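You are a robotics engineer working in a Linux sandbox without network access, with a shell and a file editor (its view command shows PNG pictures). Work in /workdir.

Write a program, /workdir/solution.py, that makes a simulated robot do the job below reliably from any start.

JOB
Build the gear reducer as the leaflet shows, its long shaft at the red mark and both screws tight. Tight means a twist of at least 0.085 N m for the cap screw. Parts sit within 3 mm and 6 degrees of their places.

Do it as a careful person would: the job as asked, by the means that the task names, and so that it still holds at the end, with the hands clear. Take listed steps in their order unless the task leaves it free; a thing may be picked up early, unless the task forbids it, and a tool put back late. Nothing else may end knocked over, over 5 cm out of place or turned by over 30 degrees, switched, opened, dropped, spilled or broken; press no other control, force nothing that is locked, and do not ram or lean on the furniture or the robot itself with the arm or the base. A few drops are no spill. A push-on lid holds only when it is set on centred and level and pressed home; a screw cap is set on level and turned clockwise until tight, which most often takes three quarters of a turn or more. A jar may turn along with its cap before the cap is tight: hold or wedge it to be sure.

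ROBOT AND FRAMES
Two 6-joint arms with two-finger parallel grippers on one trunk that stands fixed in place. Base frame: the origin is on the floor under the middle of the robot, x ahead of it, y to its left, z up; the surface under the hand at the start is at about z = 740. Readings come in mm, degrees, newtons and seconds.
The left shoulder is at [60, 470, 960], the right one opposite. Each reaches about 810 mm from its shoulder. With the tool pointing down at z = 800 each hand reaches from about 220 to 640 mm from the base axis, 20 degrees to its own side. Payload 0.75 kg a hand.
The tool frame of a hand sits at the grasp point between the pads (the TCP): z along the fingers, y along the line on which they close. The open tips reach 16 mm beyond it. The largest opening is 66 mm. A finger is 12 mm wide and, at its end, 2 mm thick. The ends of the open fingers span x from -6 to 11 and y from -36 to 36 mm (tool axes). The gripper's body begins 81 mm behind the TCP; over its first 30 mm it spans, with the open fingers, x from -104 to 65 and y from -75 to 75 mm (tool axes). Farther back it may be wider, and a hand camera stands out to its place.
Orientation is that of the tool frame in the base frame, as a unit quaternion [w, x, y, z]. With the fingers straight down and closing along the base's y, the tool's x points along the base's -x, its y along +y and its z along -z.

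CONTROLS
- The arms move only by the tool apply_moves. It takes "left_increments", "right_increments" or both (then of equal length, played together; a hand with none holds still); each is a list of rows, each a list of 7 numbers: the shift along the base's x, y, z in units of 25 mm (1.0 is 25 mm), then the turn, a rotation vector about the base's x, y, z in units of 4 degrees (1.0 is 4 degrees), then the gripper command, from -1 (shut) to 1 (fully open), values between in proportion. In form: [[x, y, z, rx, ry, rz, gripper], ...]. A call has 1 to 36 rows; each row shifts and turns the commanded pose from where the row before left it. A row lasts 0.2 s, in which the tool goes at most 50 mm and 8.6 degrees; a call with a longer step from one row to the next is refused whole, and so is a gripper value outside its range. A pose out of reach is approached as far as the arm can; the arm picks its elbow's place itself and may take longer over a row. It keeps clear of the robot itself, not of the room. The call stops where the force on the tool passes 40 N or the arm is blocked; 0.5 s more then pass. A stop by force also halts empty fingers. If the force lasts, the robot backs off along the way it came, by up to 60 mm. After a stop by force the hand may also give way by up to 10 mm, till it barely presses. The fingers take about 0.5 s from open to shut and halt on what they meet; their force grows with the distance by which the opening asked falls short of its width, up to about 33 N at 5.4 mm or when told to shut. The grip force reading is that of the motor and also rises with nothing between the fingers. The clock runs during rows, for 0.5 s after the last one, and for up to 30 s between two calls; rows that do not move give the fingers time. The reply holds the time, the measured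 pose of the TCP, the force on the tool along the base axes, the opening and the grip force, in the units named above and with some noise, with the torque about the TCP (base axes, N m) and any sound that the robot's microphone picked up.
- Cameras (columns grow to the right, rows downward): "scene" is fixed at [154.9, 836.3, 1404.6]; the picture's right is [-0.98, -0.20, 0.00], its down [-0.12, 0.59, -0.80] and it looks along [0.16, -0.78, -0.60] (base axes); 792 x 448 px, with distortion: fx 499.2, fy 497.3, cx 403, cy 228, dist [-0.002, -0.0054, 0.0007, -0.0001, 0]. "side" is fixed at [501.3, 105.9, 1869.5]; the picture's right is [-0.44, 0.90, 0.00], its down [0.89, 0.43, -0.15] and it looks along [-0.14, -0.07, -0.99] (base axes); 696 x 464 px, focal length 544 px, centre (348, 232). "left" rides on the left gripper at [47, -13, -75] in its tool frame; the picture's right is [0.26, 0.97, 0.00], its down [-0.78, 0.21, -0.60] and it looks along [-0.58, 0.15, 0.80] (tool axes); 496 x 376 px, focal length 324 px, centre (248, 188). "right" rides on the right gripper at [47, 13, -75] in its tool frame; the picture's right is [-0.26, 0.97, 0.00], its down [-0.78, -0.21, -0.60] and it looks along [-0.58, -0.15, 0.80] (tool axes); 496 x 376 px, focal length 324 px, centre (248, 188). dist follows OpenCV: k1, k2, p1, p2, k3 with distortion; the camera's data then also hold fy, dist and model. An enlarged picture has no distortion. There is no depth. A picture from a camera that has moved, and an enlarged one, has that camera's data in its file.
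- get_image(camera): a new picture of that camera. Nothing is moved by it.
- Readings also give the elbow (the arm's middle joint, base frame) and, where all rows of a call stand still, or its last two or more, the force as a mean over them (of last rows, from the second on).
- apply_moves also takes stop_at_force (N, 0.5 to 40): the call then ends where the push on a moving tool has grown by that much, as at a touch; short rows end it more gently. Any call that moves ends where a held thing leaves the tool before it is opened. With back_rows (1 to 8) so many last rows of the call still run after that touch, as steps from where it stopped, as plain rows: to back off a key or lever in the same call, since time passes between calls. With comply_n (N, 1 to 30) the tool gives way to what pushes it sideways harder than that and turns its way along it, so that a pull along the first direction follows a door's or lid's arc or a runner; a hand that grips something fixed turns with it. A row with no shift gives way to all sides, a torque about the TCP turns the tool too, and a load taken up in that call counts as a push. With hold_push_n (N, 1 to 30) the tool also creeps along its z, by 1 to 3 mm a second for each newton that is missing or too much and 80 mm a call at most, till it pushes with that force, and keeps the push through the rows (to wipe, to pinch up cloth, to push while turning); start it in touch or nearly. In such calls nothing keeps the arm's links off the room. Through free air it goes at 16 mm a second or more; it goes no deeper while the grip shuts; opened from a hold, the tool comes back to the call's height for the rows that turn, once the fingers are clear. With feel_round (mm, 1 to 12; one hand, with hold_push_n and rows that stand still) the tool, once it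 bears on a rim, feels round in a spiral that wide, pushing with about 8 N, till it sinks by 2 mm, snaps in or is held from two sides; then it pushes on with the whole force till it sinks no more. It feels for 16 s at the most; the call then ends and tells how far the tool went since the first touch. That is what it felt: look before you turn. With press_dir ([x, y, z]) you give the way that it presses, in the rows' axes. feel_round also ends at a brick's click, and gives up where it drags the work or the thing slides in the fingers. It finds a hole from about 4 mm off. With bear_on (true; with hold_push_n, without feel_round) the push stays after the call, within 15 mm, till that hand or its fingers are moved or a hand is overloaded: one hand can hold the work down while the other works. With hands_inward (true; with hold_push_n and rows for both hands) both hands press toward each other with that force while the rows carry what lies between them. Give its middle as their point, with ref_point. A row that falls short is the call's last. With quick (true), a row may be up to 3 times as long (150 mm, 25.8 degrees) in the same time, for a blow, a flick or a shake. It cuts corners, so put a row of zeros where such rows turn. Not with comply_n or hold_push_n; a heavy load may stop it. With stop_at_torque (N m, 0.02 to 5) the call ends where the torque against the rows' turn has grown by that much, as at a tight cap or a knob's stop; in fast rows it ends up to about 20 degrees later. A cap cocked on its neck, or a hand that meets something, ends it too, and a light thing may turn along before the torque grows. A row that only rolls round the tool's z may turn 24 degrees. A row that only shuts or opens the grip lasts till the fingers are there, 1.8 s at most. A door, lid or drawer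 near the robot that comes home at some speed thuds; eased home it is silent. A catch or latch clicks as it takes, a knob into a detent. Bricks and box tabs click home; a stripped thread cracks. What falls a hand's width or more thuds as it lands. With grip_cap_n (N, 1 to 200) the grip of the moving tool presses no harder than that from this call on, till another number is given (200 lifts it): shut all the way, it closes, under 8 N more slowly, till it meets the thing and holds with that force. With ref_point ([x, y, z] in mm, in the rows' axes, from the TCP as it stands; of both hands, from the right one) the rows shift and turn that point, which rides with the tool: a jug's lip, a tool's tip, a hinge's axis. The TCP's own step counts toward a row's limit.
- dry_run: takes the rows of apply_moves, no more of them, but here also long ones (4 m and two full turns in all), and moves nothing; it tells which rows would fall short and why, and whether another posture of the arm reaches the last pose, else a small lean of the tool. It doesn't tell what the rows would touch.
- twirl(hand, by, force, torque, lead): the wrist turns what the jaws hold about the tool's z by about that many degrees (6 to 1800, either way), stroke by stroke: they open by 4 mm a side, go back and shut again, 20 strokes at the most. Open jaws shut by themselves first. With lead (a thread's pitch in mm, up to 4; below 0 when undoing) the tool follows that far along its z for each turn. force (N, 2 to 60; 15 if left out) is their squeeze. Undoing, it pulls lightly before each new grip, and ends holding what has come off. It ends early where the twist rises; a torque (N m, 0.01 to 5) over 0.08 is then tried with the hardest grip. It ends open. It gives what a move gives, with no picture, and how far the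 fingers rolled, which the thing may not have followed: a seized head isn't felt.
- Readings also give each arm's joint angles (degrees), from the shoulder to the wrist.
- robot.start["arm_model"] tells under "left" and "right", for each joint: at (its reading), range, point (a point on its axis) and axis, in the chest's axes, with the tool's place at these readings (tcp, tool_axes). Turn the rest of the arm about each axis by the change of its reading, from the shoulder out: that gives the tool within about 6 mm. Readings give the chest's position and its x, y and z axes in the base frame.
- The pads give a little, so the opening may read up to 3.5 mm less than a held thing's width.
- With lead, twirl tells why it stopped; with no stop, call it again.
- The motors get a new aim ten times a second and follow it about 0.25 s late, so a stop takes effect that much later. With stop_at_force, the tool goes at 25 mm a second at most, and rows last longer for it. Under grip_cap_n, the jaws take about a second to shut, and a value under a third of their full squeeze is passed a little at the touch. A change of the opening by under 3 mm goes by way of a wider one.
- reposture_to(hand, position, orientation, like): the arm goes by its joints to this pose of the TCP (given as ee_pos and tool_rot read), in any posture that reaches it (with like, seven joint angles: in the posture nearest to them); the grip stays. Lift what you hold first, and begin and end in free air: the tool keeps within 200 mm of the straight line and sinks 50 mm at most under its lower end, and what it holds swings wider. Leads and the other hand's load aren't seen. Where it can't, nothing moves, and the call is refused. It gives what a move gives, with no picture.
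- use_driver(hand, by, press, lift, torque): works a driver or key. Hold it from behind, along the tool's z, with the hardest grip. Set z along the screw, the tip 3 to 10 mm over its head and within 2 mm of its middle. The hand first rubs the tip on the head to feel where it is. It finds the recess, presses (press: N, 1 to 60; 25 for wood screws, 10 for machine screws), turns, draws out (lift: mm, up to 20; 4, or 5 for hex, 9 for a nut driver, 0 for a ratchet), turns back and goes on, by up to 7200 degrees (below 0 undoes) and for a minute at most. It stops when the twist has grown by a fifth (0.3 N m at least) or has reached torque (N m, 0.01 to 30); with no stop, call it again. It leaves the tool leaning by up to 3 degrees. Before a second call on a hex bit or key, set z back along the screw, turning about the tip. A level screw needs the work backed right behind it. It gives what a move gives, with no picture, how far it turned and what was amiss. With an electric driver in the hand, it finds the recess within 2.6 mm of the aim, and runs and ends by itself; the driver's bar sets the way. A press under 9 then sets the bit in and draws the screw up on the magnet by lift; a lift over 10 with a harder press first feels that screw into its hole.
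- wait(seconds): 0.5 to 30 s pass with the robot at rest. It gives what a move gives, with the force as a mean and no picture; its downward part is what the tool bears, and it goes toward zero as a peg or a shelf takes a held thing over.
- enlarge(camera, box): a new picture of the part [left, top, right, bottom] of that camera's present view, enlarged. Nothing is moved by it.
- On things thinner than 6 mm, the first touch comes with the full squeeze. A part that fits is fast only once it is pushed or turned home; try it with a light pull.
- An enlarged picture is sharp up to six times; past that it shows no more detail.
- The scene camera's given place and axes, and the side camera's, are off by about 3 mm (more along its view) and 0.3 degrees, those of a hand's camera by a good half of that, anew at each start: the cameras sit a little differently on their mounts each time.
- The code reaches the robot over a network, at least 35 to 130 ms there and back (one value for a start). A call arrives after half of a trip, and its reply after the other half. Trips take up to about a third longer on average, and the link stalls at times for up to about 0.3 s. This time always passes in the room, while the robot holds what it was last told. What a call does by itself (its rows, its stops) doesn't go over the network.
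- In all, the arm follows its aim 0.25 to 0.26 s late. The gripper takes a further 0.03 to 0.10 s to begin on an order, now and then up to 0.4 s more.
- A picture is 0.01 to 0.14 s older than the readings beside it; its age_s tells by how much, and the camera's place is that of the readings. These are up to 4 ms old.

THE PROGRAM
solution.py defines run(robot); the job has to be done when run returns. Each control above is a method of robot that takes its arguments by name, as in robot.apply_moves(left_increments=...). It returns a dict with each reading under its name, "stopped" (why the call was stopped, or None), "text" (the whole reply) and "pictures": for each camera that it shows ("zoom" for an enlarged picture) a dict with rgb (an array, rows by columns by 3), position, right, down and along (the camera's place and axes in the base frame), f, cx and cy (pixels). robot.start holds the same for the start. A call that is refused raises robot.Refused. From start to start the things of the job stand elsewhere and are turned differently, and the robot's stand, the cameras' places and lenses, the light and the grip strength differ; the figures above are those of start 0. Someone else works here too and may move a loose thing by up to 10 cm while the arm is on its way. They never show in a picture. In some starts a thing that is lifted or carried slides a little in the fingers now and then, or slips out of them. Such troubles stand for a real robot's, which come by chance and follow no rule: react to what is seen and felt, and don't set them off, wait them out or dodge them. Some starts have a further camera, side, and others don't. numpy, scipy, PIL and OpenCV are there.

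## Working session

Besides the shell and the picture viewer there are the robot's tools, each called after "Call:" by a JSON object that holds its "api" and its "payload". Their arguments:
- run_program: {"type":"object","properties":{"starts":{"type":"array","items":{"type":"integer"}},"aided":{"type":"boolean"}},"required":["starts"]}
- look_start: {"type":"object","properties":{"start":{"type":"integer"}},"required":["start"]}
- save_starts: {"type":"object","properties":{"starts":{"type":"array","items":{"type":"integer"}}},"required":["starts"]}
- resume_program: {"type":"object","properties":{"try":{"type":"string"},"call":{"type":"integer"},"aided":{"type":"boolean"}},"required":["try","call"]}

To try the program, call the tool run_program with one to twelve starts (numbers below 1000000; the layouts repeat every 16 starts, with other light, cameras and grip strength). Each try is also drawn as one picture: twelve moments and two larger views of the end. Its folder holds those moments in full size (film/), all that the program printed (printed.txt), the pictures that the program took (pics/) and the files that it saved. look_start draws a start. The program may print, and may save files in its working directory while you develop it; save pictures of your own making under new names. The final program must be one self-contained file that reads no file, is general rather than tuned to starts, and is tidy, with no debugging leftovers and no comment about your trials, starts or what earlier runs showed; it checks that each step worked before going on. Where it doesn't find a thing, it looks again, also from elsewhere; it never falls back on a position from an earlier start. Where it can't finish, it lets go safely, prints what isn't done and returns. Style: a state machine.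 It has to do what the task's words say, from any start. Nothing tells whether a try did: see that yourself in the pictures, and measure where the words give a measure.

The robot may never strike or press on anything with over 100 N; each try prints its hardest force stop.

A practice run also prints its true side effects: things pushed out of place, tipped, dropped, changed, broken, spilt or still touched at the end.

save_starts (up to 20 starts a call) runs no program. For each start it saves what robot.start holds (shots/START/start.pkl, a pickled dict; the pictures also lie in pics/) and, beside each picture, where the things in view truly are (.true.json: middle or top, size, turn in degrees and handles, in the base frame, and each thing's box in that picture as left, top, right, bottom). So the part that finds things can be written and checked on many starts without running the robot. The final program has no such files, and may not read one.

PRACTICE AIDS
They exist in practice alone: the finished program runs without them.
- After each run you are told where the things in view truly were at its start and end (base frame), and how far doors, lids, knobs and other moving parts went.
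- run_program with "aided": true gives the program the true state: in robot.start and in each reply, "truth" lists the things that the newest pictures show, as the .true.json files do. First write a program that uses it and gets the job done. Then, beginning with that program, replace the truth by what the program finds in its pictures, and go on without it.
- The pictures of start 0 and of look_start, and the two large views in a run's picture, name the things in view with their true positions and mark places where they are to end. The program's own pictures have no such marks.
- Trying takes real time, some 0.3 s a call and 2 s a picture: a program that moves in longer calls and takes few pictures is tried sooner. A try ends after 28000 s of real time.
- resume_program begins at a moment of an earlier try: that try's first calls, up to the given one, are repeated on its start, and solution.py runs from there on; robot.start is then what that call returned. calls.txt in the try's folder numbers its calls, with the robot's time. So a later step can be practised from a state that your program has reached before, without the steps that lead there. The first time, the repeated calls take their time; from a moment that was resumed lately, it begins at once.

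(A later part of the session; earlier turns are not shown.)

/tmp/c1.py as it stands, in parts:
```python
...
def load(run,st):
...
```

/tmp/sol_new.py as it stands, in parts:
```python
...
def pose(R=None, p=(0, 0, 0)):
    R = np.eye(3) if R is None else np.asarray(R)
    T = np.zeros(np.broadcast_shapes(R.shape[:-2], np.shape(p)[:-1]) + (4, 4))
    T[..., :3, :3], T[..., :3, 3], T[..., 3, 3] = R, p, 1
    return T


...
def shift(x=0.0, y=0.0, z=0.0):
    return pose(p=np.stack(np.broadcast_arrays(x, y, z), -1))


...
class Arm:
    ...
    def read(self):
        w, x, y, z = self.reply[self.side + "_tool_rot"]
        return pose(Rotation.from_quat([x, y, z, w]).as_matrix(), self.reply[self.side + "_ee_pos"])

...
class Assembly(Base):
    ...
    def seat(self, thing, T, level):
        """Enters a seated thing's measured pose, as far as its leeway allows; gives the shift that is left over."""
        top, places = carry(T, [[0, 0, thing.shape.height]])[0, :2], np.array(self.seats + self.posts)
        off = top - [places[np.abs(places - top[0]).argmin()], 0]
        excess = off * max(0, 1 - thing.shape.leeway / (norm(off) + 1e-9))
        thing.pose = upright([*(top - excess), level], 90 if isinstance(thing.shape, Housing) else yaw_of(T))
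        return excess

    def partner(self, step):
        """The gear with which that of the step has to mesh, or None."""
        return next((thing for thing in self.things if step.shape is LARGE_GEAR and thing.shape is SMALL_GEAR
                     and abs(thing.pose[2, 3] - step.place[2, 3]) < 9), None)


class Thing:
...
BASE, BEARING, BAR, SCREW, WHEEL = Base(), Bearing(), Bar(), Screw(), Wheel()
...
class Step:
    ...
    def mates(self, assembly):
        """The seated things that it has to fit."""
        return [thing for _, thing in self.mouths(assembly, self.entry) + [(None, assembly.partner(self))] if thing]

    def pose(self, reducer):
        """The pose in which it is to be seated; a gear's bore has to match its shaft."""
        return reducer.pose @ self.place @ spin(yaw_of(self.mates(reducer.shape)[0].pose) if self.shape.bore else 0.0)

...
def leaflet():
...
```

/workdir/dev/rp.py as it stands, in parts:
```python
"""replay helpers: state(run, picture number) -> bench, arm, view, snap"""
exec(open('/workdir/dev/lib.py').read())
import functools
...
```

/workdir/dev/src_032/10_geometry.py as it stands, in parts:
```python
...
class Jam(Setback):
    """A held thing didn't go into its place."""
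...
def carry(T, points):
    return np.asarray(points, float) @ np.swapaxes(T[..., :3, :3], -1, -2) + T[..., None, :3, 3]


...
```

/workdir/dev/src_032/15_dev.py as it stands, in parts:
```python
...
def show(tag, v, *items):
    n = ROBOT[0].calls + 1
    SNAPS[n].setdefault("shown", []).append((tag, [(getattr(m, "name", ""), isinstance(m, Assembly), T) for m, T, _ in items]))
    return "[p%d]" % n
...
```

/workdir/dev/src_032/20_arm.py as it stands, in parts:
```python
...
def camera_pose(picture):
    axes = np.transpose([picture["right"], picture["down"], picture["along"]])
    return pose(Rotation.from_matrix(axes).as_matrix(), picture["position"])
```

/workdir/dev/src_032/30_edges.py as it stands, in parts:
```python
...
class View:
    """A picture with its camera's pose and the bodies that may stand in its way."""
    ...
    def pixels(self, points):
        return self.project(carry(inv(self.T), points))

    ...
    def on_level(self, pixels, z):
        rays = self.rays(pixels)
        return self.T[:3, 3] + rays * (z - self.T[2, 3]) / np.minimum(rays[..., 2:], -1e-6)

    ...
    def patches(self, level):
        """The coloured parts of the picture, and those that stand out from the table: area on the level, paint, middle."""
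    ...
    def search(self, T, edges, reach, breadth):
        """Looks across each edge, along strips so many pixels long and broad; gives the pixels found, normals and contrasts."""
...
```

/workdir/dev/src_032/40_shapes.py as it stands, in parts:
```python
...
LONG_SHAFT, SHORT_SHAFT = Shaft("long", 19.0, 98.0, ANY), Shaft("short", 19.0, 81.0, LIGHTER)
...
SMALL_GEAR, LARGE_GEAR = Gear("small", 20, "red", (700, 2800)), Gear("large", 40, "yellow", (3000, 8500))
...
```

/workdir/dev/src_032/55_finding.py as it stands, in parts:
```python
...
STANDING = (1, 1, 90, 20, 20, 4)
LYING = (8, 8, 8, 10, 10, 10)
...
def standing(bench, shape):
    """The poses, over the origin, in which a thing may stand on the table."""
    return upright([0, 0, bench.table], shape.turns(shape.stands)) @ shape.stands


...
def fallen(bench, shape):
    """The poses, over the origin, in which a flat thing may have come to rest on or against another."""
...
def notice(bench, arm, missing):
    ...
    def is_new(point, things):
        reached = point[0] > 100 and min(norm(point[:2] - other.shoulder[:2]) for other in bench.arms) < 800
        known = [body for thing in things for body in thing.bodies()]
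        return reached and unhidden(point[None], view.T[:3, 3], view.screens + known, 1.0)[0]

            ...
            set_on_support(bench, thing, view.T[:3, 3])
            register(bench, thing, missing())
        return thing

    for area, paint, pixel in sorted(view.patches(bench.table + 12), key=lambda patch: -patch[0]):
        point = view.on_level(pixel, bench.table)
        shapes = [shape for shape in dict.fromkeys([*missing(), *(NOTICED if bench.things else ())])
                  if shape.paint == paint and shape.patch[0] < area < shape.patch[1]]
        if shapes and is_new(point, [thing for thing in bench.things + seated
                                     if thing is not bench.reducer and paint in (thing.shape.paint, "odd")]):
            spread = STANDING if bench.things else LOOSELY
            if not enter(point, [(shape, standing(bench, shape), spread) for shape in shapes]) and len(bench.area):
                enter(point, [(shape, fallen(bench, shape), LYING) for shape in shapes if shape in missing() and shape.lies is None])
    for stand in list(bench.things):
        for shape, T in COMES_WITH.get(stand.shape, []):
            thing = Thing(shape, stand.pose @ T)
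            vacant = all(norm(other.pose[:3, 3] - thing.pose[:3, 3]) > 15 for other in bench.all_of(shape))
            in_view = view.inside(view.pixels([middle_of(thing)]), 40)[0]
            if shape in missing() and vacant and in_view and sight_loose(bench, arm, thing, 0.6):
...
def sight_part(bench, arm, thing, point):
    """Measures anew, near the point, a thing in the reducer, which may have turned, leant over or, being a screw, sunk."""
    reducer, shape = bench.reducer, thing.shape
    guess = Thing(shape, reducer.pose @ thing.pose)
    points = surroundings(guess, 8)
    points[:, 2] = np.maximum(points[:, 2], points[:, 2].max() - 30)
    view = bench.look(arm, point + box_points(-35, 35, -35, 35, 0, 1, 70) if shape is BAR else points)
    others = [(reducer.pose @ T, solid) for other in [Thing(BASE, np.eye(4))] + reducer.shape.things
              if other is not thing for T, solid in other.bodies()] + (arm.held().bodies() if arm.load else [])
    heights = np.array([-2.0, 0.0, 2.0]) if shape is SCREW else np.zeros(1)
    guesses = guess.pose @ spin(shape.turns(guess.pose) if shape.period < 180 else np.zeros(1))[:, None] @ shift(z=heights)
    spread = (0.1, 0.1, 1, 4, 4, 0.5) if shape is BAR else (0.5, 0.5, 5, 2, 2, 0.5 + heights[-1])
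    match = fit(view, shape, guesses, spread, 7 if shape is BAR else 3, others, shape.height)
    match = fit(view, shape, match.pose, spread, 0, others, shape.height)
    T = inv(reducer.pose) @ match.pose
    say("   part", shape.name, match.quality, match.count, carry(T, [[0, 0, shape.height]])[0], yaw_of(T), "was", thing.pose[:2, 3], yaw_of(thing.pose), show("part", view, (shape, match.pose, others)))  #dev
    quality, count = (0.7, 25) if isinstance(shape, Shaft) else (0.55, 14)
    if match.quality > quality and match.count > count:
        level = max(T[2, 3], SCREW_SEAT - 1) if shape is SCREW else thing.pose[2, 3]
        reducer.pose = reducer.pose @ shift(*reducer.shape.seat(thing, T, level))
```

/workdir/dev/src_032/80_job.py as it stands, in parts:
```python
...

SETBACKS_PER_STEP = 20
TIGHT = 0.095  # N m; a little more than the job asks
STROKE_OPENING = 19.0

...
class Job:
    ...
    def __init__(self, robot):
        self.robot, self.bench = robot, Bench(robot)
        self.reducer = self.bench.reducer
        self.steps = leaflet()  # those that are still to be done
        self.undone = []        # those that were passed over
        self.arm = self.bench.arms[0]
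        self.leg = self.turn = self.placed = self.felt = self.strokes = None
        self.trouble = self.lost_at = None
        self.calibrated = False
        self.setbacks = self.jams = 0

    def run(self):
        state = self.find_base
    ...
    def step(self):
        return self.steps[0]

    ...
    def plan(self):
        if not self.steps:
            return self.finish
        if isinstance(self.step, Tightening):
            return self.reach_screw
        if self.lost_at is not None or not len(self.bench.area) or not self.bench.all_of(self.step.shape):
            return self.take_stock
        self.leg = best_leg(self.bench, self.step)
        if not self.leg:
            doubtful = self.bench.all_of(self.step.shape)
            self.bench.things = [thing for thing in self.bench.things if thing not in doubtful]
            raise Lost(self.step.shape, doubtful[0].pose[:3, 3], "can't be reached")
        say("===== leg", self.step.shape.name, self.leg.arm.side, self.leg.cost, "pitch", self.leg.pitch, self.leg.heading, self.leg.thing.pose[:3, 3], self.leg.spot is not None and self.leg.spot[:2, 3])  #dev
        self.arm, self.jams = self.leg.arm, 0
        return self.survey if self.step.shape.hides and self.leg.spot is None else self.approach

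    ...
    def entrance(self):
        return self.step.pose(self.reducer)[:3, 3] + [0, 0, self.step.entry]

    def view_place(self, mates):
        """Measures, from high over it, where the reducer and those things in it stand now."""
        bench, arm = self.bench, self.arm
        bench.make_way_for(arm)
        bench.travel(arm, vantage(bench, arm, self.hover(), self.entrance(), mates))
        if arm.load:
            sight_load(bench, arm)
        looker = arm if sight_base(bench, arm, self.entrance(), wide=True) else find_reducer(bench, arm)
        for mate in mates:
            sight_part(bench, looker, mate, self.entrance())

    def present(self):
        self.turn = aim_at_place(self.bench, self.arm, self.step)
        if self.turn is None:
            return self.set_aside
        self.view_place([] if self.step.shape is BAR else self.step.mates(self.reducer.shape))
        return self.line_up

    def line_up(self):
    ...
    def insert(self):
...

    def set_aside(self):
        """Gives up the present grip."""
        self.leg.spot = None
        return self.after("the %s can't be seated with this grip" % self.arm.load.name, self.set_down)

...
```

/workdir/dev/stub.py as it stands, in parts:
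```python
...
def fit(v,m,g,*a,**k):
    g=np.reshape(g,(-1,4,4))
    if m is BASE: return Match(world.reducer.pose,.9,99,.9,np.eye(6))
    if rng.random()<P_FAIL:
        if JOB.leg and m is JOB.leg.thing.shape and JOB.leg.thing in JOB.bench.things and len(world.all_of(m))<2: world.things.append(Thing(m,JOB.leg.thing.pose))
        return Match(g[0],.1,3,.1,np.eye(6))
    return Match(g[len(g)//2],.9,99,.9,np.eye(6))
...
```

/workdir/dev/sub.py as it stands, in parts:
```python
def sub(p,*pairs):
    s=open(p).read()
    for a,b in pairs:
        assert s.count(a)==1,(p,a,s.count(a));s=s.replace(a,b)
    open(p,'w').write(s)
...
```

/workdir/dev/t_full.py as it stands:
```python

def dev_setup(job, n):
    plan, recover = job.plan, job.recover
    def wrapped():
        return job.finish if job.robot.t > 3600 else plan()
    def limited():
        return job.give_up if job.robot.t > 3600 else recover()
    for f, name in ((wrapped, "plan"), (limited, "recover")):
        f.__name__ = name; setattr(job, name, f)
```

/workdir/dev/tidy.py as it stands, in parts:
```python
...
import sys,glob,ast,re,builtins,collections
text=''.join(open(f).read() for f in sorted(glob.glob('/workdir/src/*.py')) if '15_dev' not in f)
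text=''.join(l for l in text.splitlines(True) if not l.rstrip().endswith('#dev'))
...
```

View /tmp/b272.png

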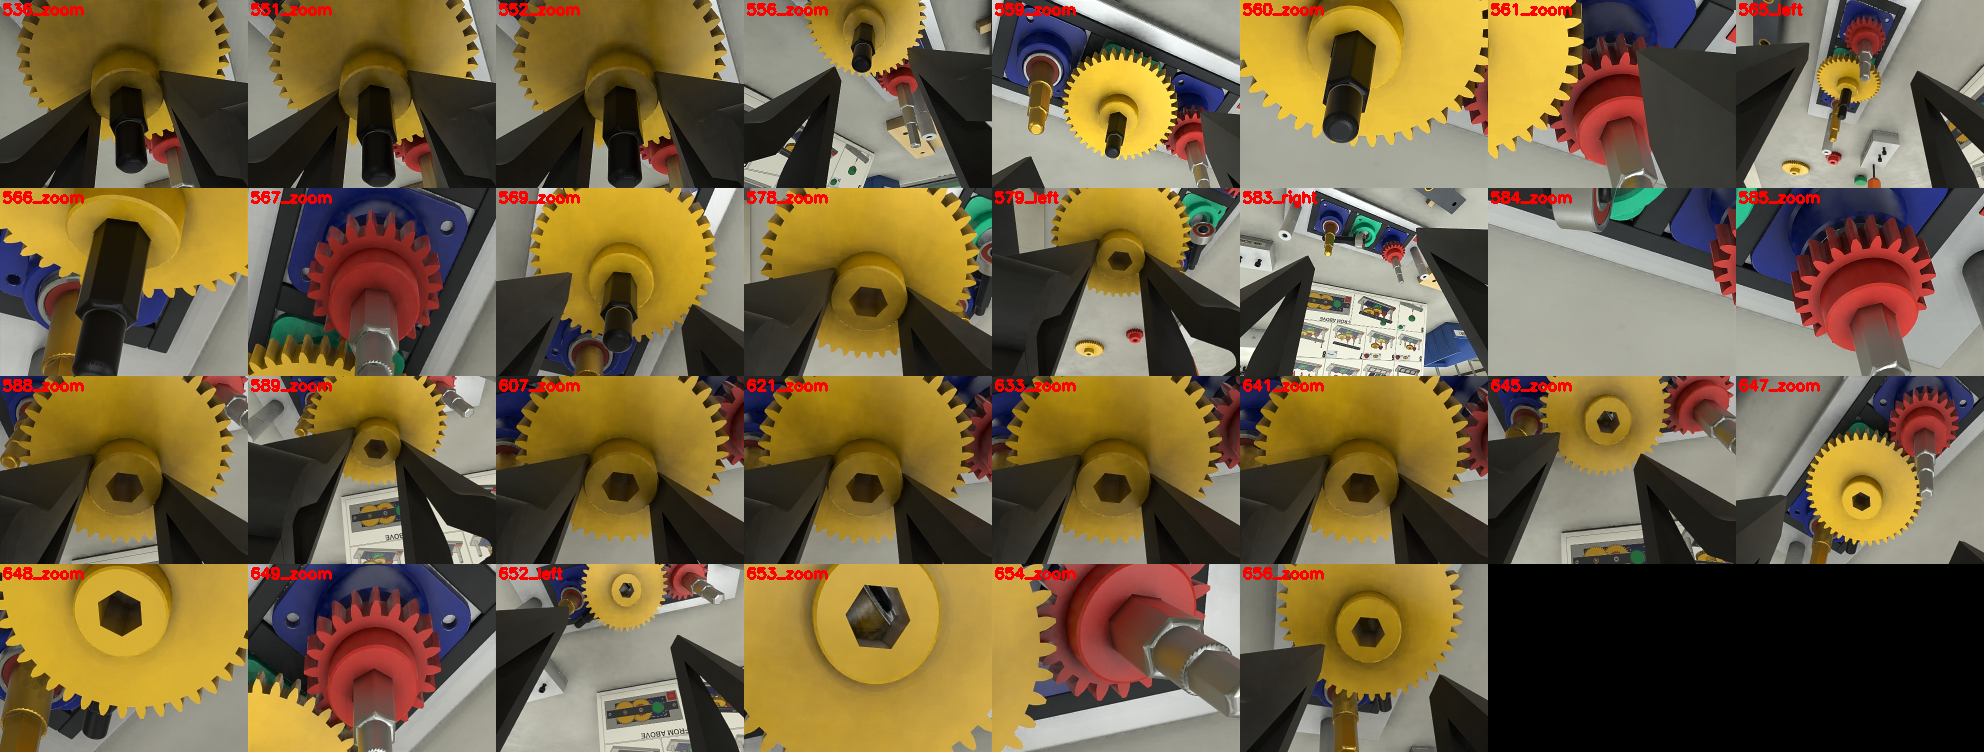

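View /tmp/b275.png

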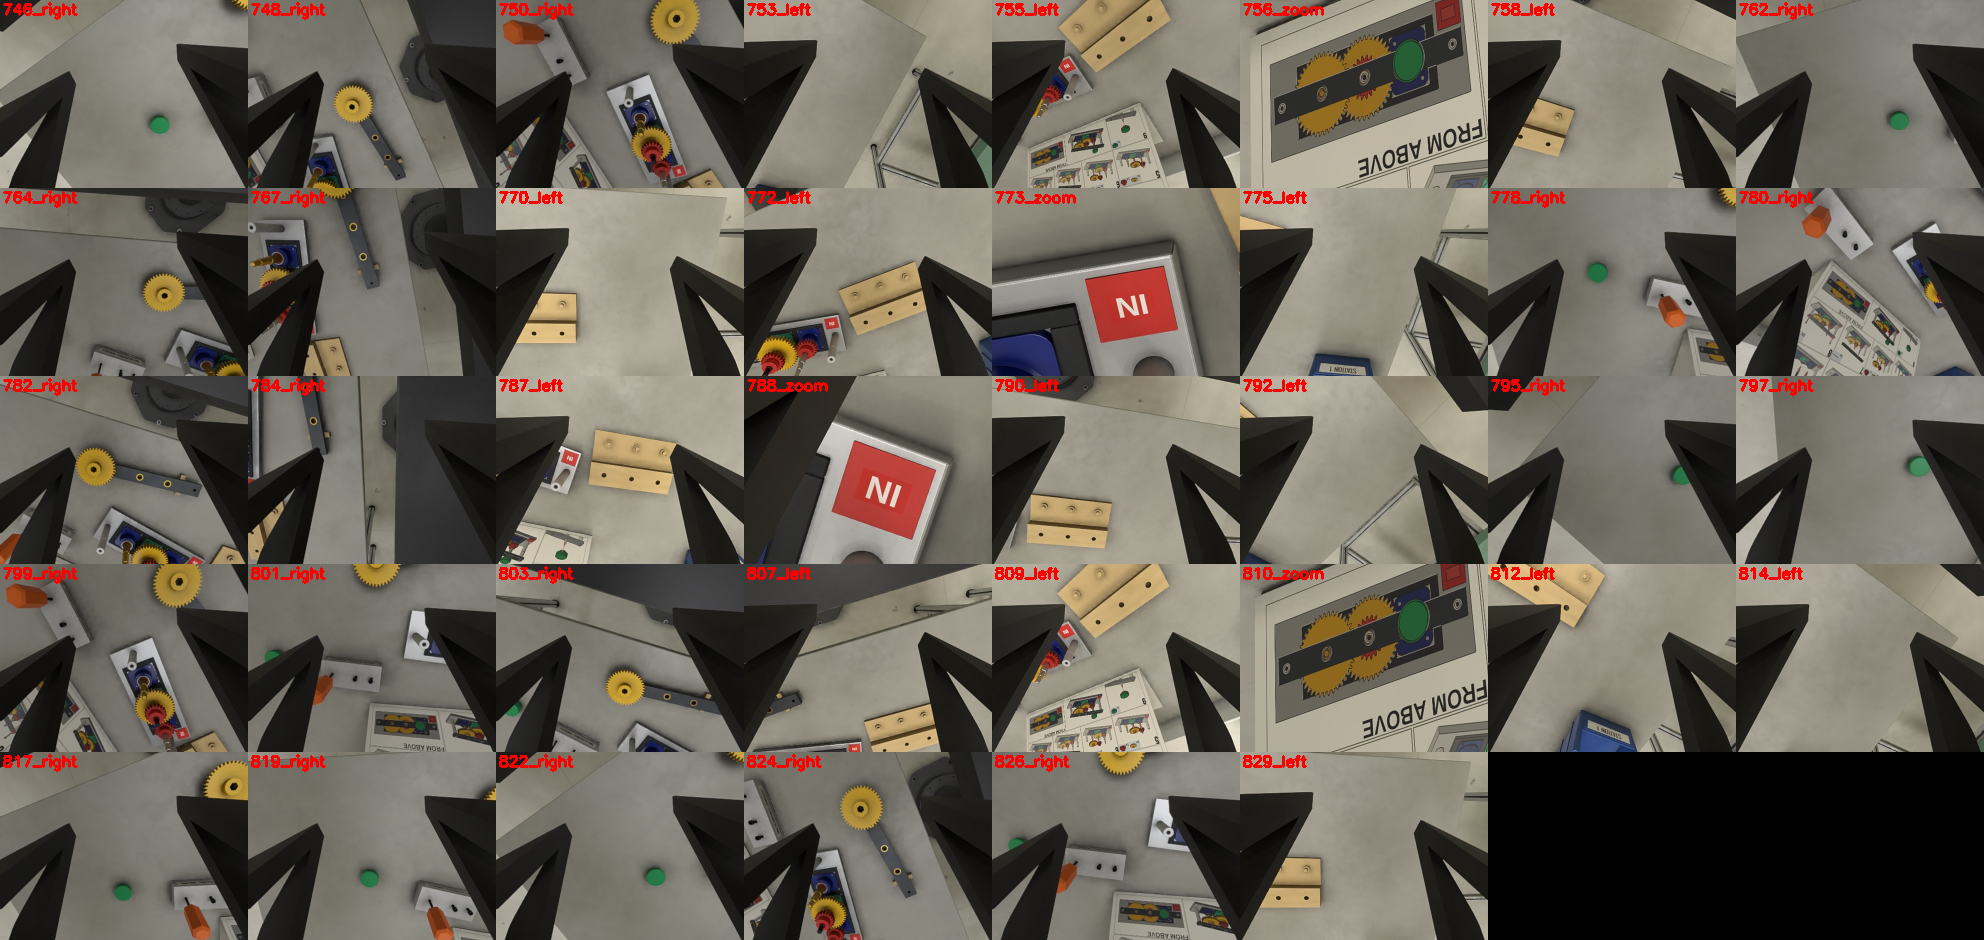

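```bash
cd /workdir; sed -n 339,364p src/55_finding.py; cat > /tmp/ed.py <<'E'
exec(open('dev/sub.py').read())
sub('src/55_finding.py',
('''        if shapes and is_new(point, [thing for thing in bench.things + seated
                                     if thing is not bench.reducer and paint in (thing.shape.paint, "odd")]):
''','''        alike = [thing for thing in bench.things + seated if thing is not bench.reducer
                 and (paint == "odd" or paint == thing.shape.paint and area < 3 * thing.shape.patch[1])]
        if shapes and is_new(point, alike):
'''),
('''which may have turned, leant over or, being a screw, sunk."""''','''which may have turned, leant over or, being a screw, sunk.

    Tells whether it shows there."""'''),
('''        reducer.pose = reducer.pose @ shift(*reducer.shape.seat(thing, T, level))
''','''        reducer.pose = reducer.pose @ shift(*reducer.shape.seat(thing, T, level))
    return match.quality > 0.6 and match.count > 14
'''))
sub('src/80_job.py',
('''        self.trouble = self.lost_at = None
''','''        self.trouble = self.lost_at = self.doubted = None
'''),
('''        self.setbacks = self.jams = 0

    def run''','''        self.setbacks = self.jams = self.rechecks = 0

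    def run'''),
('''            return self.finish
        if isinstance(self.step, Tightening):
            return self.reach_screw
''','''            return self.finish
        if self.doubted:
            return self.check_shaft
        if isinstance(self.step, Tightening):
            return self.reach_screw
'''),
('''where the reducer and those things in it stand now."""''','''where the reducer and those things in it stand now; gives those that don't show."""'''),
('''        for mate in mates:
            sight_part(bench, looker, mate, self.entrance())
''','''        return [mate for mate in mates if not sight_part(bench, looker, mate, self.entrance())]
'''),
('''        self.view_place([] if self.step.shape is BAR else self.step.mates(self.reducer.shape))
        return self.line_up
''','''        unseen = self.view_place([] if self.step.shape is BAR else self.step.mates(self.reducer.shape))
        if isinstance(self.step.shape, Gear) and self.setbacks and self.rechecks < RECHECKS:
            self.doubted = next((thing for thing in unseen if self.reducer.shape.is_bare_shaft(thing)), None)
        return self.set_aside if self.doubted else self.line_up
'''),
('''    def set_aside(self):
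''','''    def check_shaft(self):
        """A gear that stuck on its shaft may have pulled it out; if it doesn't show, its step is taken up again."""
        shaft, self.doubted = self.doubted, None
        if not self.view_place([shaft]):
            return self.plan
        self.rechecks += 1
        self.reducer.shape.things.remove(shaft)
        self.steps.insert(0, next(step for step in leaflet() if step.shape is shaft.shape))
        self.placed, self.felt = Thing(shaft.shape, self.reducer.pose @ shaft.pose), True
        return self.check

    def set_aside(self):
'''),
('''SETBACKS_PER_STEP = 20
''','''SETBACKS_PER_STEP = 20
RECHECKS = 6  # of shafts that are already seated
'''))
import glob
f=[f for f in glob.glob('src/*.py') if 'def partner' in open(f).read()][0]
sub(f,('''    def partner(self, step):
''','''    def is_bare_shaft(self, thing):
        return isinstance(thing.shape, Shaft) and not any(
            isinstance(other.shape, Gear) and abs(other.pose[0, 3] - thing.pose[0, 3]) < 15 for other in self.things)

    def partner(self, step):
'''))
E
python3 /tmp/ed.py; python3 dev/tidy.py /tmp/sol_new.py; diff dev/solution_032.py /tmp/sol_new.py | grep -c '^>'; grep -n "^class .*Gear\|^class Wheel" /tmp/sol_new.py; grep -h -i "shaft" runs/02[4-7]_*/printed.txt | grep -i "part" | head -5
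(OMP_NUM_THREADS=1 FAIL=0.15 timeout 100 python3 dev/stub.py 8 dev/t_full.py > /tmp/s8.txt 2>&1 &
OMP_NUM_THREADS=1 FAIL=0.2 timeout 100 python3 dev/stub.py 5 dev/t_full.py > /tmp/s5.txt 2>&1 & wait); cat /tmp/s8.txt /tmp/s5.txt | cut -c1-130 | grep -v "steps to go: the \(bearing\|screw\|blue\|green\)"; grep -c "Traceback" /tmp/x_start{8,5}/log.txt; grep -c check_shaft /tmp/x_start{8,5}/log.txt
```

```text
def sight_part(bench, arm, thing, point):
    """Measures anew, near the point, a thing in the reducer, which may have turned, leant over or, being a screw, sunk."""
    reducer, shape = bench.reducer, thing.shape
    guess = Thing(shape, reducer.pose @ thing.pose)
    points = surroundings(guess, 8)
    points[:, 2] = np.maximum(points[:, 2], points[:, 2].max() - 30)
    view = bench.look(arm, point + box_points(-35, 35, -35, 35, 0, 1, 70) if shape is BAR else points)
    others = [(reducer.pose @ T, solid) for other in [Thing(BASE, np.eye(4))] + reducer.shape.things
              if other is not thing for T, solid in other.bodies()] + (arm.held().bodies() if arm.load else [])
    heights = np.array([-2.0, 0.0, 2.0]) if shape is SCREW else np.zeros(1)
    guesses = guess.pose @ spin(shape.turns(guess.pose) if shape.period < 180 else np.zeros(1))[:, None] @ shift(z=heights)
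    spread = (0.1, 0.1, 1, 4, 4, 0.5) if shape is BAR else (0.5, 0.5, 5, 2, 2, 0.5 + heights[-1])
    match = fit(view, shape, guesses, spread, 7 if shape is BAR else 3, others, shape.height)
    match = fit(view, shape, match.pose, spread, 0, others, shape.height)
    T = inv(reducer.pose) @ match.pose
    say("   part", shape.name, match.quality, match.count, carry(T, [[0, 0, shape.height]])[0], yaw_of(T), "was", thing.pose[:2, 3], yaw_of(thing.pose), show("part", view, (shape, match.pose, others)))  #dev
    quality, count = (0.7, 25) if isinstance(shape, Shaft) else (0.55, 14)
    if match.quality > quality and match.count > count:
        level = max(T[2, 3], SCREW_SEAT - 1) if shape is SCREW else thing.pose[2, 3]
        reducer.pose = reducer.pose @ shift(*reducer.shape.seat(thing, T, level))
unused [('seek', 1898), ('mesh', 1981)]
undefined set()
local unused edges {'eye'}
local unused lasting_edges {'eye'}
local unused lasting_edges {'eye'}
local unused lasting_edges {'eye'}
local unused edges {'eye'}
2455 lines; long []
[]
33
763:class Gear(Shape):
812:class Wheel(Shape):
Setback with 19 steps to go: the right hand was stopped on its way
Setback with 14 steps to go: the left hand was stopped on its way
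Setback with 12 steps to go: the short shaft has moved
Setback with 11 steps to go: the stepped shaft has moved
Setback with 10 steps to go: the small gear slipped from the fingers
Setback with 10 steps to go: the small gear slipped from the fingers
Setback with 10 steps to go: the small gear slipped from the fingers
Setback with 10 steps to go: the small gear can't be seated with this grip
Setback with 10 steps to go: the left hand was stopped on its way
Setback with 10 steps to go: the small gear was stopped on its way in
Setback with 10 steps to go: the small gear was stopped on its way in
Setback with 10 steps to go: the small gear was stopped on its way in
Setback with 9 steps to go: the large gear slipped from the fingers
Setback with 8 steps to go: the small gear hangs -2 mm above its place
Setback with 8 steps to go: the right hand was stopped on its way
Setback with 8 steps to go: the small gear hangs -1 mm above its place
Setback with 8 steps to go: the small gear was stopped on its way in
Setback with 8 steps to go: the small gear can't be seated with this grip
Setback with 6 steps to go: the bridge bar hangs 1 mm above its place
Setback with 6 steps to go: the bridge bar can't be seated with this grip
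Setback with 6 steps to go: the bridge bar slipped from the fingers
Setback with 4 steps to go: the right hand met something on its way
Setback with 3 steps to go: the left hand met something on its way
Setback with 1 steps to go: the hand wheel slipped from the fingers
Setback with 1 steps to go: the hand wheel slipped from the fingers
Setback with 1 steps to go: the hand wheel hangs -2 mm above its place
Setback with 1 steps to go: the hand wheel hangs -2 mm above its place
Setback with 1 steps to go: the hand wheel can't be seated with this grip
Not done: tightening the screw +118 mm along the base and 0 more
sim 2077.5000000001864 calls 1353 cpu 33.089906215667725
Setback with 18 steps to go: the left hand was stopped on its way
Setback with 13 steps to go: the long shaft has moved
Setback with 13 steps to go: the long shaft was stopped on its way in
Setback with 12 steps to go: the short shaft has moved
Setback with 12 steps to go: the short shaft isn't where it was
Setback with 12 steps to go: the short shaft has moved
Setback with 12 steps to go: the left hand met something on its way
Setback with 11 steps to go: the stepped shaft has moved
Setback with 11 steps to go: the stepped shaft was stopped on its way in
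Setback with 11 steps to go: the stepped shaft hangs -2 mm above its place
Setback with 10 steps to go: the right hand was stopped on its way
Setback with 10 steps to go: the small gear was stopped on its way in
Setback with 10 steps to go: the small gear was stopped on its way in
Setback with 10 steps to go: the small gear slipped from the fingers
Setback with 9 steps to go: the large gear slipped from the fingers
Setback with 9 steps to go: the right hand was stopped on its way
Setback with 9 steps to go: the large gear hangs -7 mm above its place
Setback with 9 steps to go: the large gear was stopped on its way in
Setback with 9 steps to go: the large gear slipped from the fingers
Setback with 7 steps to go: the large gear slipped from the fingers
Setback with 6 steps to go: the bridge bar doesn't come up
Setback with 6 steps to go: the bridge bar was stopped on its way in
Setback with 6 steps to go: the bridge bar can't be seated with this grip
Setback with 6 steps to go: the right hand was stopped on its way
Setback with 6 steps to go: the right hand met something on its way
Setback with 6 steps to go: the bridge bar can't be seated with this grip
Setback with 6 steps to go: the bridge bar slipped from the fingers
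Giving up: the screw has moved
Not done: seating a screw, +118 mm along the base and 3 more
sim 1723.8000000001668 calls 1146 cpu 47.68779253959656
/tmp/x_start8/log.txt:0
/tmp/x_start5/log.txt:0
/tmp/x_start8/log.txt:1
/tmp/x_start5/log.txt:0
```

```bash
cd /workdir; cat > /tmp/t_pull.py <<'E'
_sp=sight_part;_cs=check_seated;GONE=[]
def sight_part(bench,arm,thing,point):
    r=_sp(bench,arm,thing,point)
    if thing.shape is SHORT_SHAFT and len(JOB.steps)==9 and arm.load and not GONE:
        GONE.append(1);raise Jam("the large gear sticks (test)")
    return r and not (thing.shape is SHORT_SHAFT and len(GONE)==1)
def check_seated(bench,arm,step,thing,felt):
    if thing.shape is SHORT_SHAFT and len(GONE)==1:
        GONE.append(1);print("TEST shaft gone");return False
    return _cs(bench,arm,step,thing,felt)
E
cat > /tmp/t_gear.py <<'E'
exec(open('/workdir/dev/lib.py').read())
P={int(p['file'].split('/')[-1].split('_')[0]):p for p in [dict(json.load(open(f[:-4]+'.json')),file=f,rgb=cv2.imread(f)[:,:,::-1].copy()) for k in (748,764,782,803,824) for f in glob.glob(f'/workdir/runs/032_start275/pics/{k}_*.png')]}
class B: table=740.
for k,p in P.items():
    v=View(p,camera_pose(p),[])
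    for area,paint,pixel in v.patches(752):
        if paint=='yellow' and 3000<area<12000:
            pt=v.on_level(pixel,740.)
            out=[]
            for rests,spread in((standing(B,LARGE_GEAR),STANDING),(fallen(B,LARGE_GEAR),LYING)):
                spots=carry(rests,LARGE_GEAR.spots);g=pose(p=v.on_level(v.pixels([pt])[0],spots[...,2:])-spots)@rests[:,None]
                m=fit(v,LARGE_GEAR,g,spread,LARGE_GEAR.span,pivot=10 if spread is LYING else 0.);out.append((round(m.quality,2),round(m.share,2),m.pose[:3,3].round()))
            print(k,round(area),pt.round(),out)
E
(OMP_NUM_THREADS=1 FAIL=0 timeout 70 python3 dev/stub.py 5 dev/t_full.py /tmp/t_pull.py > /tmp/s5.txt 2>&1 & OMP_NUM_THREADS=1 timeout 60 python3 /tmp/t_gear.py; 
python3 - <<'E'
import glob,re,numpy as np
R=[]
for f in glob.glob('runs/02[0-7]_*/log.txt')+glob.glob('runs/02[0-7]_*/*/log.txt')+glob.glob('runs/02[0-7]_*/printed.txt'):
    for l in open(f,errors='ignore'):
        m=re.search(r'part \w+ shaft ([\d.]+) (\d+)',l)
        if m: R.append((float(m[1]),int(m[2])))
R=np.array(R);print(len(R))
if len(R): print('unseen',np.mean(~((R[:,0]>.6)&(R[:,1]>14))),np.percentile(R,[2,5,10,25,50],axis=0))
E
wait); cat /tmp/s5.txt; grep -c Traceback /tmp/x_start5/log.txt; grep -A8 "check_shaft" /tmp/x_start5/log.txt | cut -c1-120 | head -30
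```

```text
748 6384 [ 358. -177.  740.] [(np.float64(1.0), np.float64(1.0), array([ 350., -182.,  759.])), (np.float64(1.0), np.float64(1.0), array([ 349., -182.,  761.]))]
764 6356 [ 358. -176.  740.] [(np.float64(1.0), np.float64(1.0), array([ 350., -181.,  760.])), (np.float64(1.0), np.float64(1.0), array([ 349., -182.,  762.]))]
764 3069 [550.   3. 740.] [(np.float64(0.39), np.float64(0.24), array([546., -13., 734.])), (np.float64(0.47), np.float64(0.35), array([524., -26., 755.]))]
782 6375 [ 355. -190.  740.] [(np.float64(0.98), np.float64(0.98), array([ 348., -185.,  760.])), (np.float64(0.98), np.float64(0.98), array([ 347., -185.,  763.]))]
782 4385 [549.   0. 740.] [(np.float64(0.69), np.float64(0.44), array([549.,  -1., 739.])), (np.float64(0.47), np.float64(0.46), array([510., -14., 769.]))]
782 3130 [487. 188. 740.] [(np.float64(0.3), np.float64(0.14), array([497., 191., 735.])), (np.float64(0.51), np.float64(0.33), array([475., 156., 751.]))]
803 6405 [ 360. -182.  740.] [(np.float64(1.0), np.float64(1.0), array([ 350., -184.,  758.])), (np.float64(1.0), np.float64(1.0), array([ 349., -184.,  760.]))]
824 6152 [ 349. -183.  740.] [(np.float64(0.99), np.float64(0.99), array([ 347., -182.,  761.])), (np.float64(0.99), np.float64(0.99), array([ 347., -182.,  763.]))]
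824 6231 [550.   3. 740.] [(np.float64(0.46), np.float64(0.46), array([546.,  -7., 744.])), (np.float64(0.69), np.float64(0.69), array([522., -10., 782.]))]
456
unseen 0.40131578947368424 [[ 0.    0.  ]
 [ 0.    0.  ]
 [ 0.    0.  ]
 [ 0.54 22.75]
 [ 0.64 37.  ]]
Setback with 9 steps to go: the large gear sticks (test)
Setback with 9 steps to go: the large gear can't be seated with this grip
TEST shaft gone
Setback with 10 steps to go: the short shaft doesn't sit in its place
Not done: tightening the screw -118 mm along the base and 1 more
sim 1514.8000000001366 calls 1017 cpu 18.689666748046875
0
-- check_shaft r large gear t 573.8 call 422
  base 0.9 99 [0. 0. -0. 0. 0. 0.] [p425]
   part short shaft 0.9 99 [0. 0. 105.] -40.0 was [0. 0.] -40.0 [p426]
-- check r short shaft t 576.8 call 425
   part bearing 0.9 99 [0. 0. 40.4] -59.96 was [0. 0.] -59.96 [p427]
!!!! Setback("the short shaft doesn't sit in its place")
-- recover r short shaft t 576.8 call 426
-- plan r short shaft t 580.0 call 427
===== leg short shaft left 3.99 pitch 20.0 60.0 [530. 35. 764.] False
```

```bash
cd /workdir; sed -i 's/return match.quality > 0.6 and match.count > 14/return match.quality > 0.5 and match.count > 14/' src/55_finding.py; python3 dev/tidy.py /workdir/solution.py | tail -2; cp solution.py dev/solution_033.py; python3 -m py_compile solution.py && echo ok; diff dev/solution_032.py solution.py | grep '^>'
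```

```text
2455 lines; long []
[]
ok
>     def is_bare_shaft(self, thing):
>         return isinstance(thing.shape, Shaft) and not any(
>             isinstance(other.shape, Gear) and abs(other.pose[0, 3] - thing.pose[0, 3]) < 15 for other in self.things)
> 
>         alike = [thing for thing in bench.things + seated if thing is not bench.reducer
>                  and (paint == "odd" or paint == thing.shape.paint and area < 3 * thing.shape.patch[1])]
>         if shapes and is_new(point, alike):
>     """Measures anew, near the point, a thing in the reducer, which may have turned, leant over or, being a screw, sunk.
> 
>     Tells whether it shows there."""
>     return match.quality > 0.5 and match.count > 14
> RECHECKS = 6  # of shafts that are already seated
>         self.trouble = self.lost_at = self.doubted = None
>         self.setbacks = self.jams = self.rechecks = 0
>         if self.doubted:
>             return self.check_shaft
>         """Measures, from high over it, where the reducer and those things in it stand now; gives those that don't show."""
>         return [mate for mate in mates if not sight_part(bench, looker, mate, self.entrance())]
>         unseen = self.view_place([] if self.step.shape is BAR else self.step.mates(self.reducer.shape))
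>         if isinstance(self.step.shape, Gear) and self.setbacks and self.rechecks < RECHECKS:
>             self.doubted = next((thing for thing in unseen if self.reducer.shape.is_bare_shaft(thing)), None)
>         return self.set_aside if self.doubted else self.line_up
> 
>     def check_shaft(self):
>         """A gear that stuck on its shaft may have pulled it out; if it doesn't show, its step is taken up again."""
>         shaft, self.doubted = self.doubted, None
>         if not self.view_place([shaft]):
>             return self.plan
>         self.rechecks += 1
>         self.reducer.shape.things.remove(shaft)
>         self.steps.insert(0, next(step for step in leaflet() if step.shape is shaft.shape))
>         self.placed, self.felt = Thing(shaft.shape, self.reducer.pose @ shaft.pose), True
>         return self.check
```

Call:
{"api": "run_program", "payload": {"starts": [290,291]}}

```text
start 290: the program ran to its end; ended at 1375 s after 888 calls; force stops 0; side effects: none; picture: runs/033_start290/film.png
truly, at the start (base frame, mm): reducer base middle [443.0, 34.0, 786.0], turned -95.0 degrees; flanged housing middle [369.0, 520.0, 751.0], turned -1.0 degrees; ball bearing middle [352.0, 424.0, 746.0], turned 176.0 degrees; long shaft middle [488.0, 293.0, 795.0], turned -87.0 degrees; flanged housing middle [281.0, 414.0, 750.0], turned -116.0 degrees; ball bearing middle [641.0, 301.0, 746.0], turned -18.0 degrees; short shaft middle [492.0, 233.0, 786.0], turned -87.0 degrees; flanged housing middle [329.0, 294.0, 751.0], turned 179.0 degrees; ball bearing middle [546.0, 125.0, 746.0], turned 62.0 degrees; stepped shaft middle [485.0, 353.0, 786.0], turned -87.0 degrees; small gear middle [407.0, -207.0, 751.0], turned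 103.0 degrees; large gear middle [304.0, -212.0, 751.0], turned -80.0 degrees; small gear middle [420.0, -287.0, 751.0], turned -126.0 degrees; large gear middle [327.0, -475.0, 751.0], turned -87.0 degrees; bridge bar middle [318.0, 112.0, 757.0], turned -96.0 degrees; hand wheel middle [258.0, -357.0, 751.0], turned -121.0 degrees
truly, at the end (base frame, mm): reducer base middle [442.0, 34.0, 786.0], turned -95.0 degrees; flanged housing middle [437.0, -26.0, 765.0], turned -5.0 degrees; long shaft middle [449.0, 94.0, 813.0], turned -161.0 degrees; flanged housing middle [443.0, 34.0, 764.0], turned -5.0 degrees; ball bearing middle [438.0, -26.0, 774.0], turned -49.0 degrees; short shaft middle [443.0, 34.0, 804.0], turned -83.0 degrees; flanged housing middle [448.0, 93.0, 765.0], turned 175.0 degrees; ball bearing middle [443.0, 34.0, 774.0], turned 59.0 degrees; stepped shaft middle [438.0, -26.0, 804.0], turned -146.0 degrees; small gear middle [449.0, 94.0, 794.0], turned 143.0 degrees; large gear middle [443.0, 34.0, 794.0], turned -139.0 degrees; small gear middle [443.0, 34.0, 816.0], turned -146.0 degrees; large gear middle [438.0, -26.0, 816.0], turned -28.0 degrees; bridge bar middle [443.0, 34.0, 837.0], turned -95.0 degrees; hand wheel middle [449.0, 94.0, 859.0], turned -101.0 degrees; cap screw middle [453.0, 152.0, 827.0], turned -144.0 degrees
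Setback with 10 steps to go: the small gear isn't where it was
Setback with 5 steps to go: the screw has swivelled in the fingers
The reducer is built and both screws are tight.

start 291: the program ran to its end; ended at 1764 s after 1151 calls; force stops 0; side effects: none; picture: runs/033_start291/film.png
truly, at the start (base frame, mm): reducer base middle [522.0, -6.0, 786.0], turned -104.0 degrees; flanged housing middle [333.0, 271.0, 751.0], turned 170.0 degrees; ball bearing middle [392.0, 208.0, 746.0], turned -99.0 degrees; long shaft middle [548.0, 247.0, 795.0], turned -90.0 degrees; flanged housing middle [494.0, 412.0, 750.0], turned 77.0 degrees; ball bearing middle [297.0, 383.0, 746.0], turned -24.0 degrees; short shaft middle [547.0, 187.0, 786.0], turned -90.0 degrees; flanged housing middle [355.0, 129.0, 751.0], turned -80.0 degrees; ball bearing middle [416.0, 285.0, 746.0], turned 105.0 degrees; stepped shaft middle [548.0, 307.0, 786.0], turned -90.0 degrees; small gear middle [435.0, -223.0, 751.0], turned -123.0 degrees; large gear middle [313.0, -284.0, 751.0], turned 8.0 degrees; small gear middle [439.0, -327.0, 751.0], turned -150.0 degrees; large gear middle [343.0, -436.0, 751.0], turned 82.0 degrees; bridge bar middle [345.0, -87.0, 757.0], turned -86.0 degrees; hand wheel middle [508.0, -438.0, 751.0], turned 77.0 degrees
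truly, at the end (base frame, mm): reducer base middle [522.0, -6.0, 786.0], turned -104.0 degrees; flanged housing middle [507.0, -64.0, 765.0], turned 166.0 degrees; ball bearing middle [537.0, 52.0, 774.0], turned -142.0 degrees; long shaft middle [536.0, 52.0, 813.0], turned -53.0 degrees; flanged housing middle [522.0, -5.0, 764.0], turned -14.0 degrees; ball bearing middle [507.0, -64.0, 774.0], turned -51.0 degrees; short shaft middle [522.0, -6.0, 804.0], turned -165.0 degrees; flanged housing middle [536.0, 52.0, 765.0], turned -14.0 degrees; ball bearing middle [522.0, -6.0, 774.0], turned 137.0 degrees; stepped shaft middle [507.0, -64.0, 804.0], turned -151.0 degrees; small gear middle [536.0, 52.0, 794.0], turned 4.0 degrees; large gear middle [522.0, -6.0, 794.0], turned 72.0 degrees; small gear middle [522.0, -6.0, 816.0], turned -101.0 degrees; large gear middle [507.0, -64.0, 816.0], turned -147.0 degrees; bridge bar middle [522.0, -6.0, 837.0], turned -104.0 degrees; hand wheel middle [536.0, 52.0, 859.0], turned -114.0 degrees
Setback with 9 steps to go: the right hand met something on its way
Setback with 9 steps to go: the large gear can't be seated with this grip
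Setback with 1 steps to go: the hand wheel has swivelled in the fingers
Setback with 1 steps to go: the hand wheel has swivelled in the fingers
Setback with 1 steps to go: the hand wheel can't be seated with this grip
The reducer is built and both screws are tight.
```

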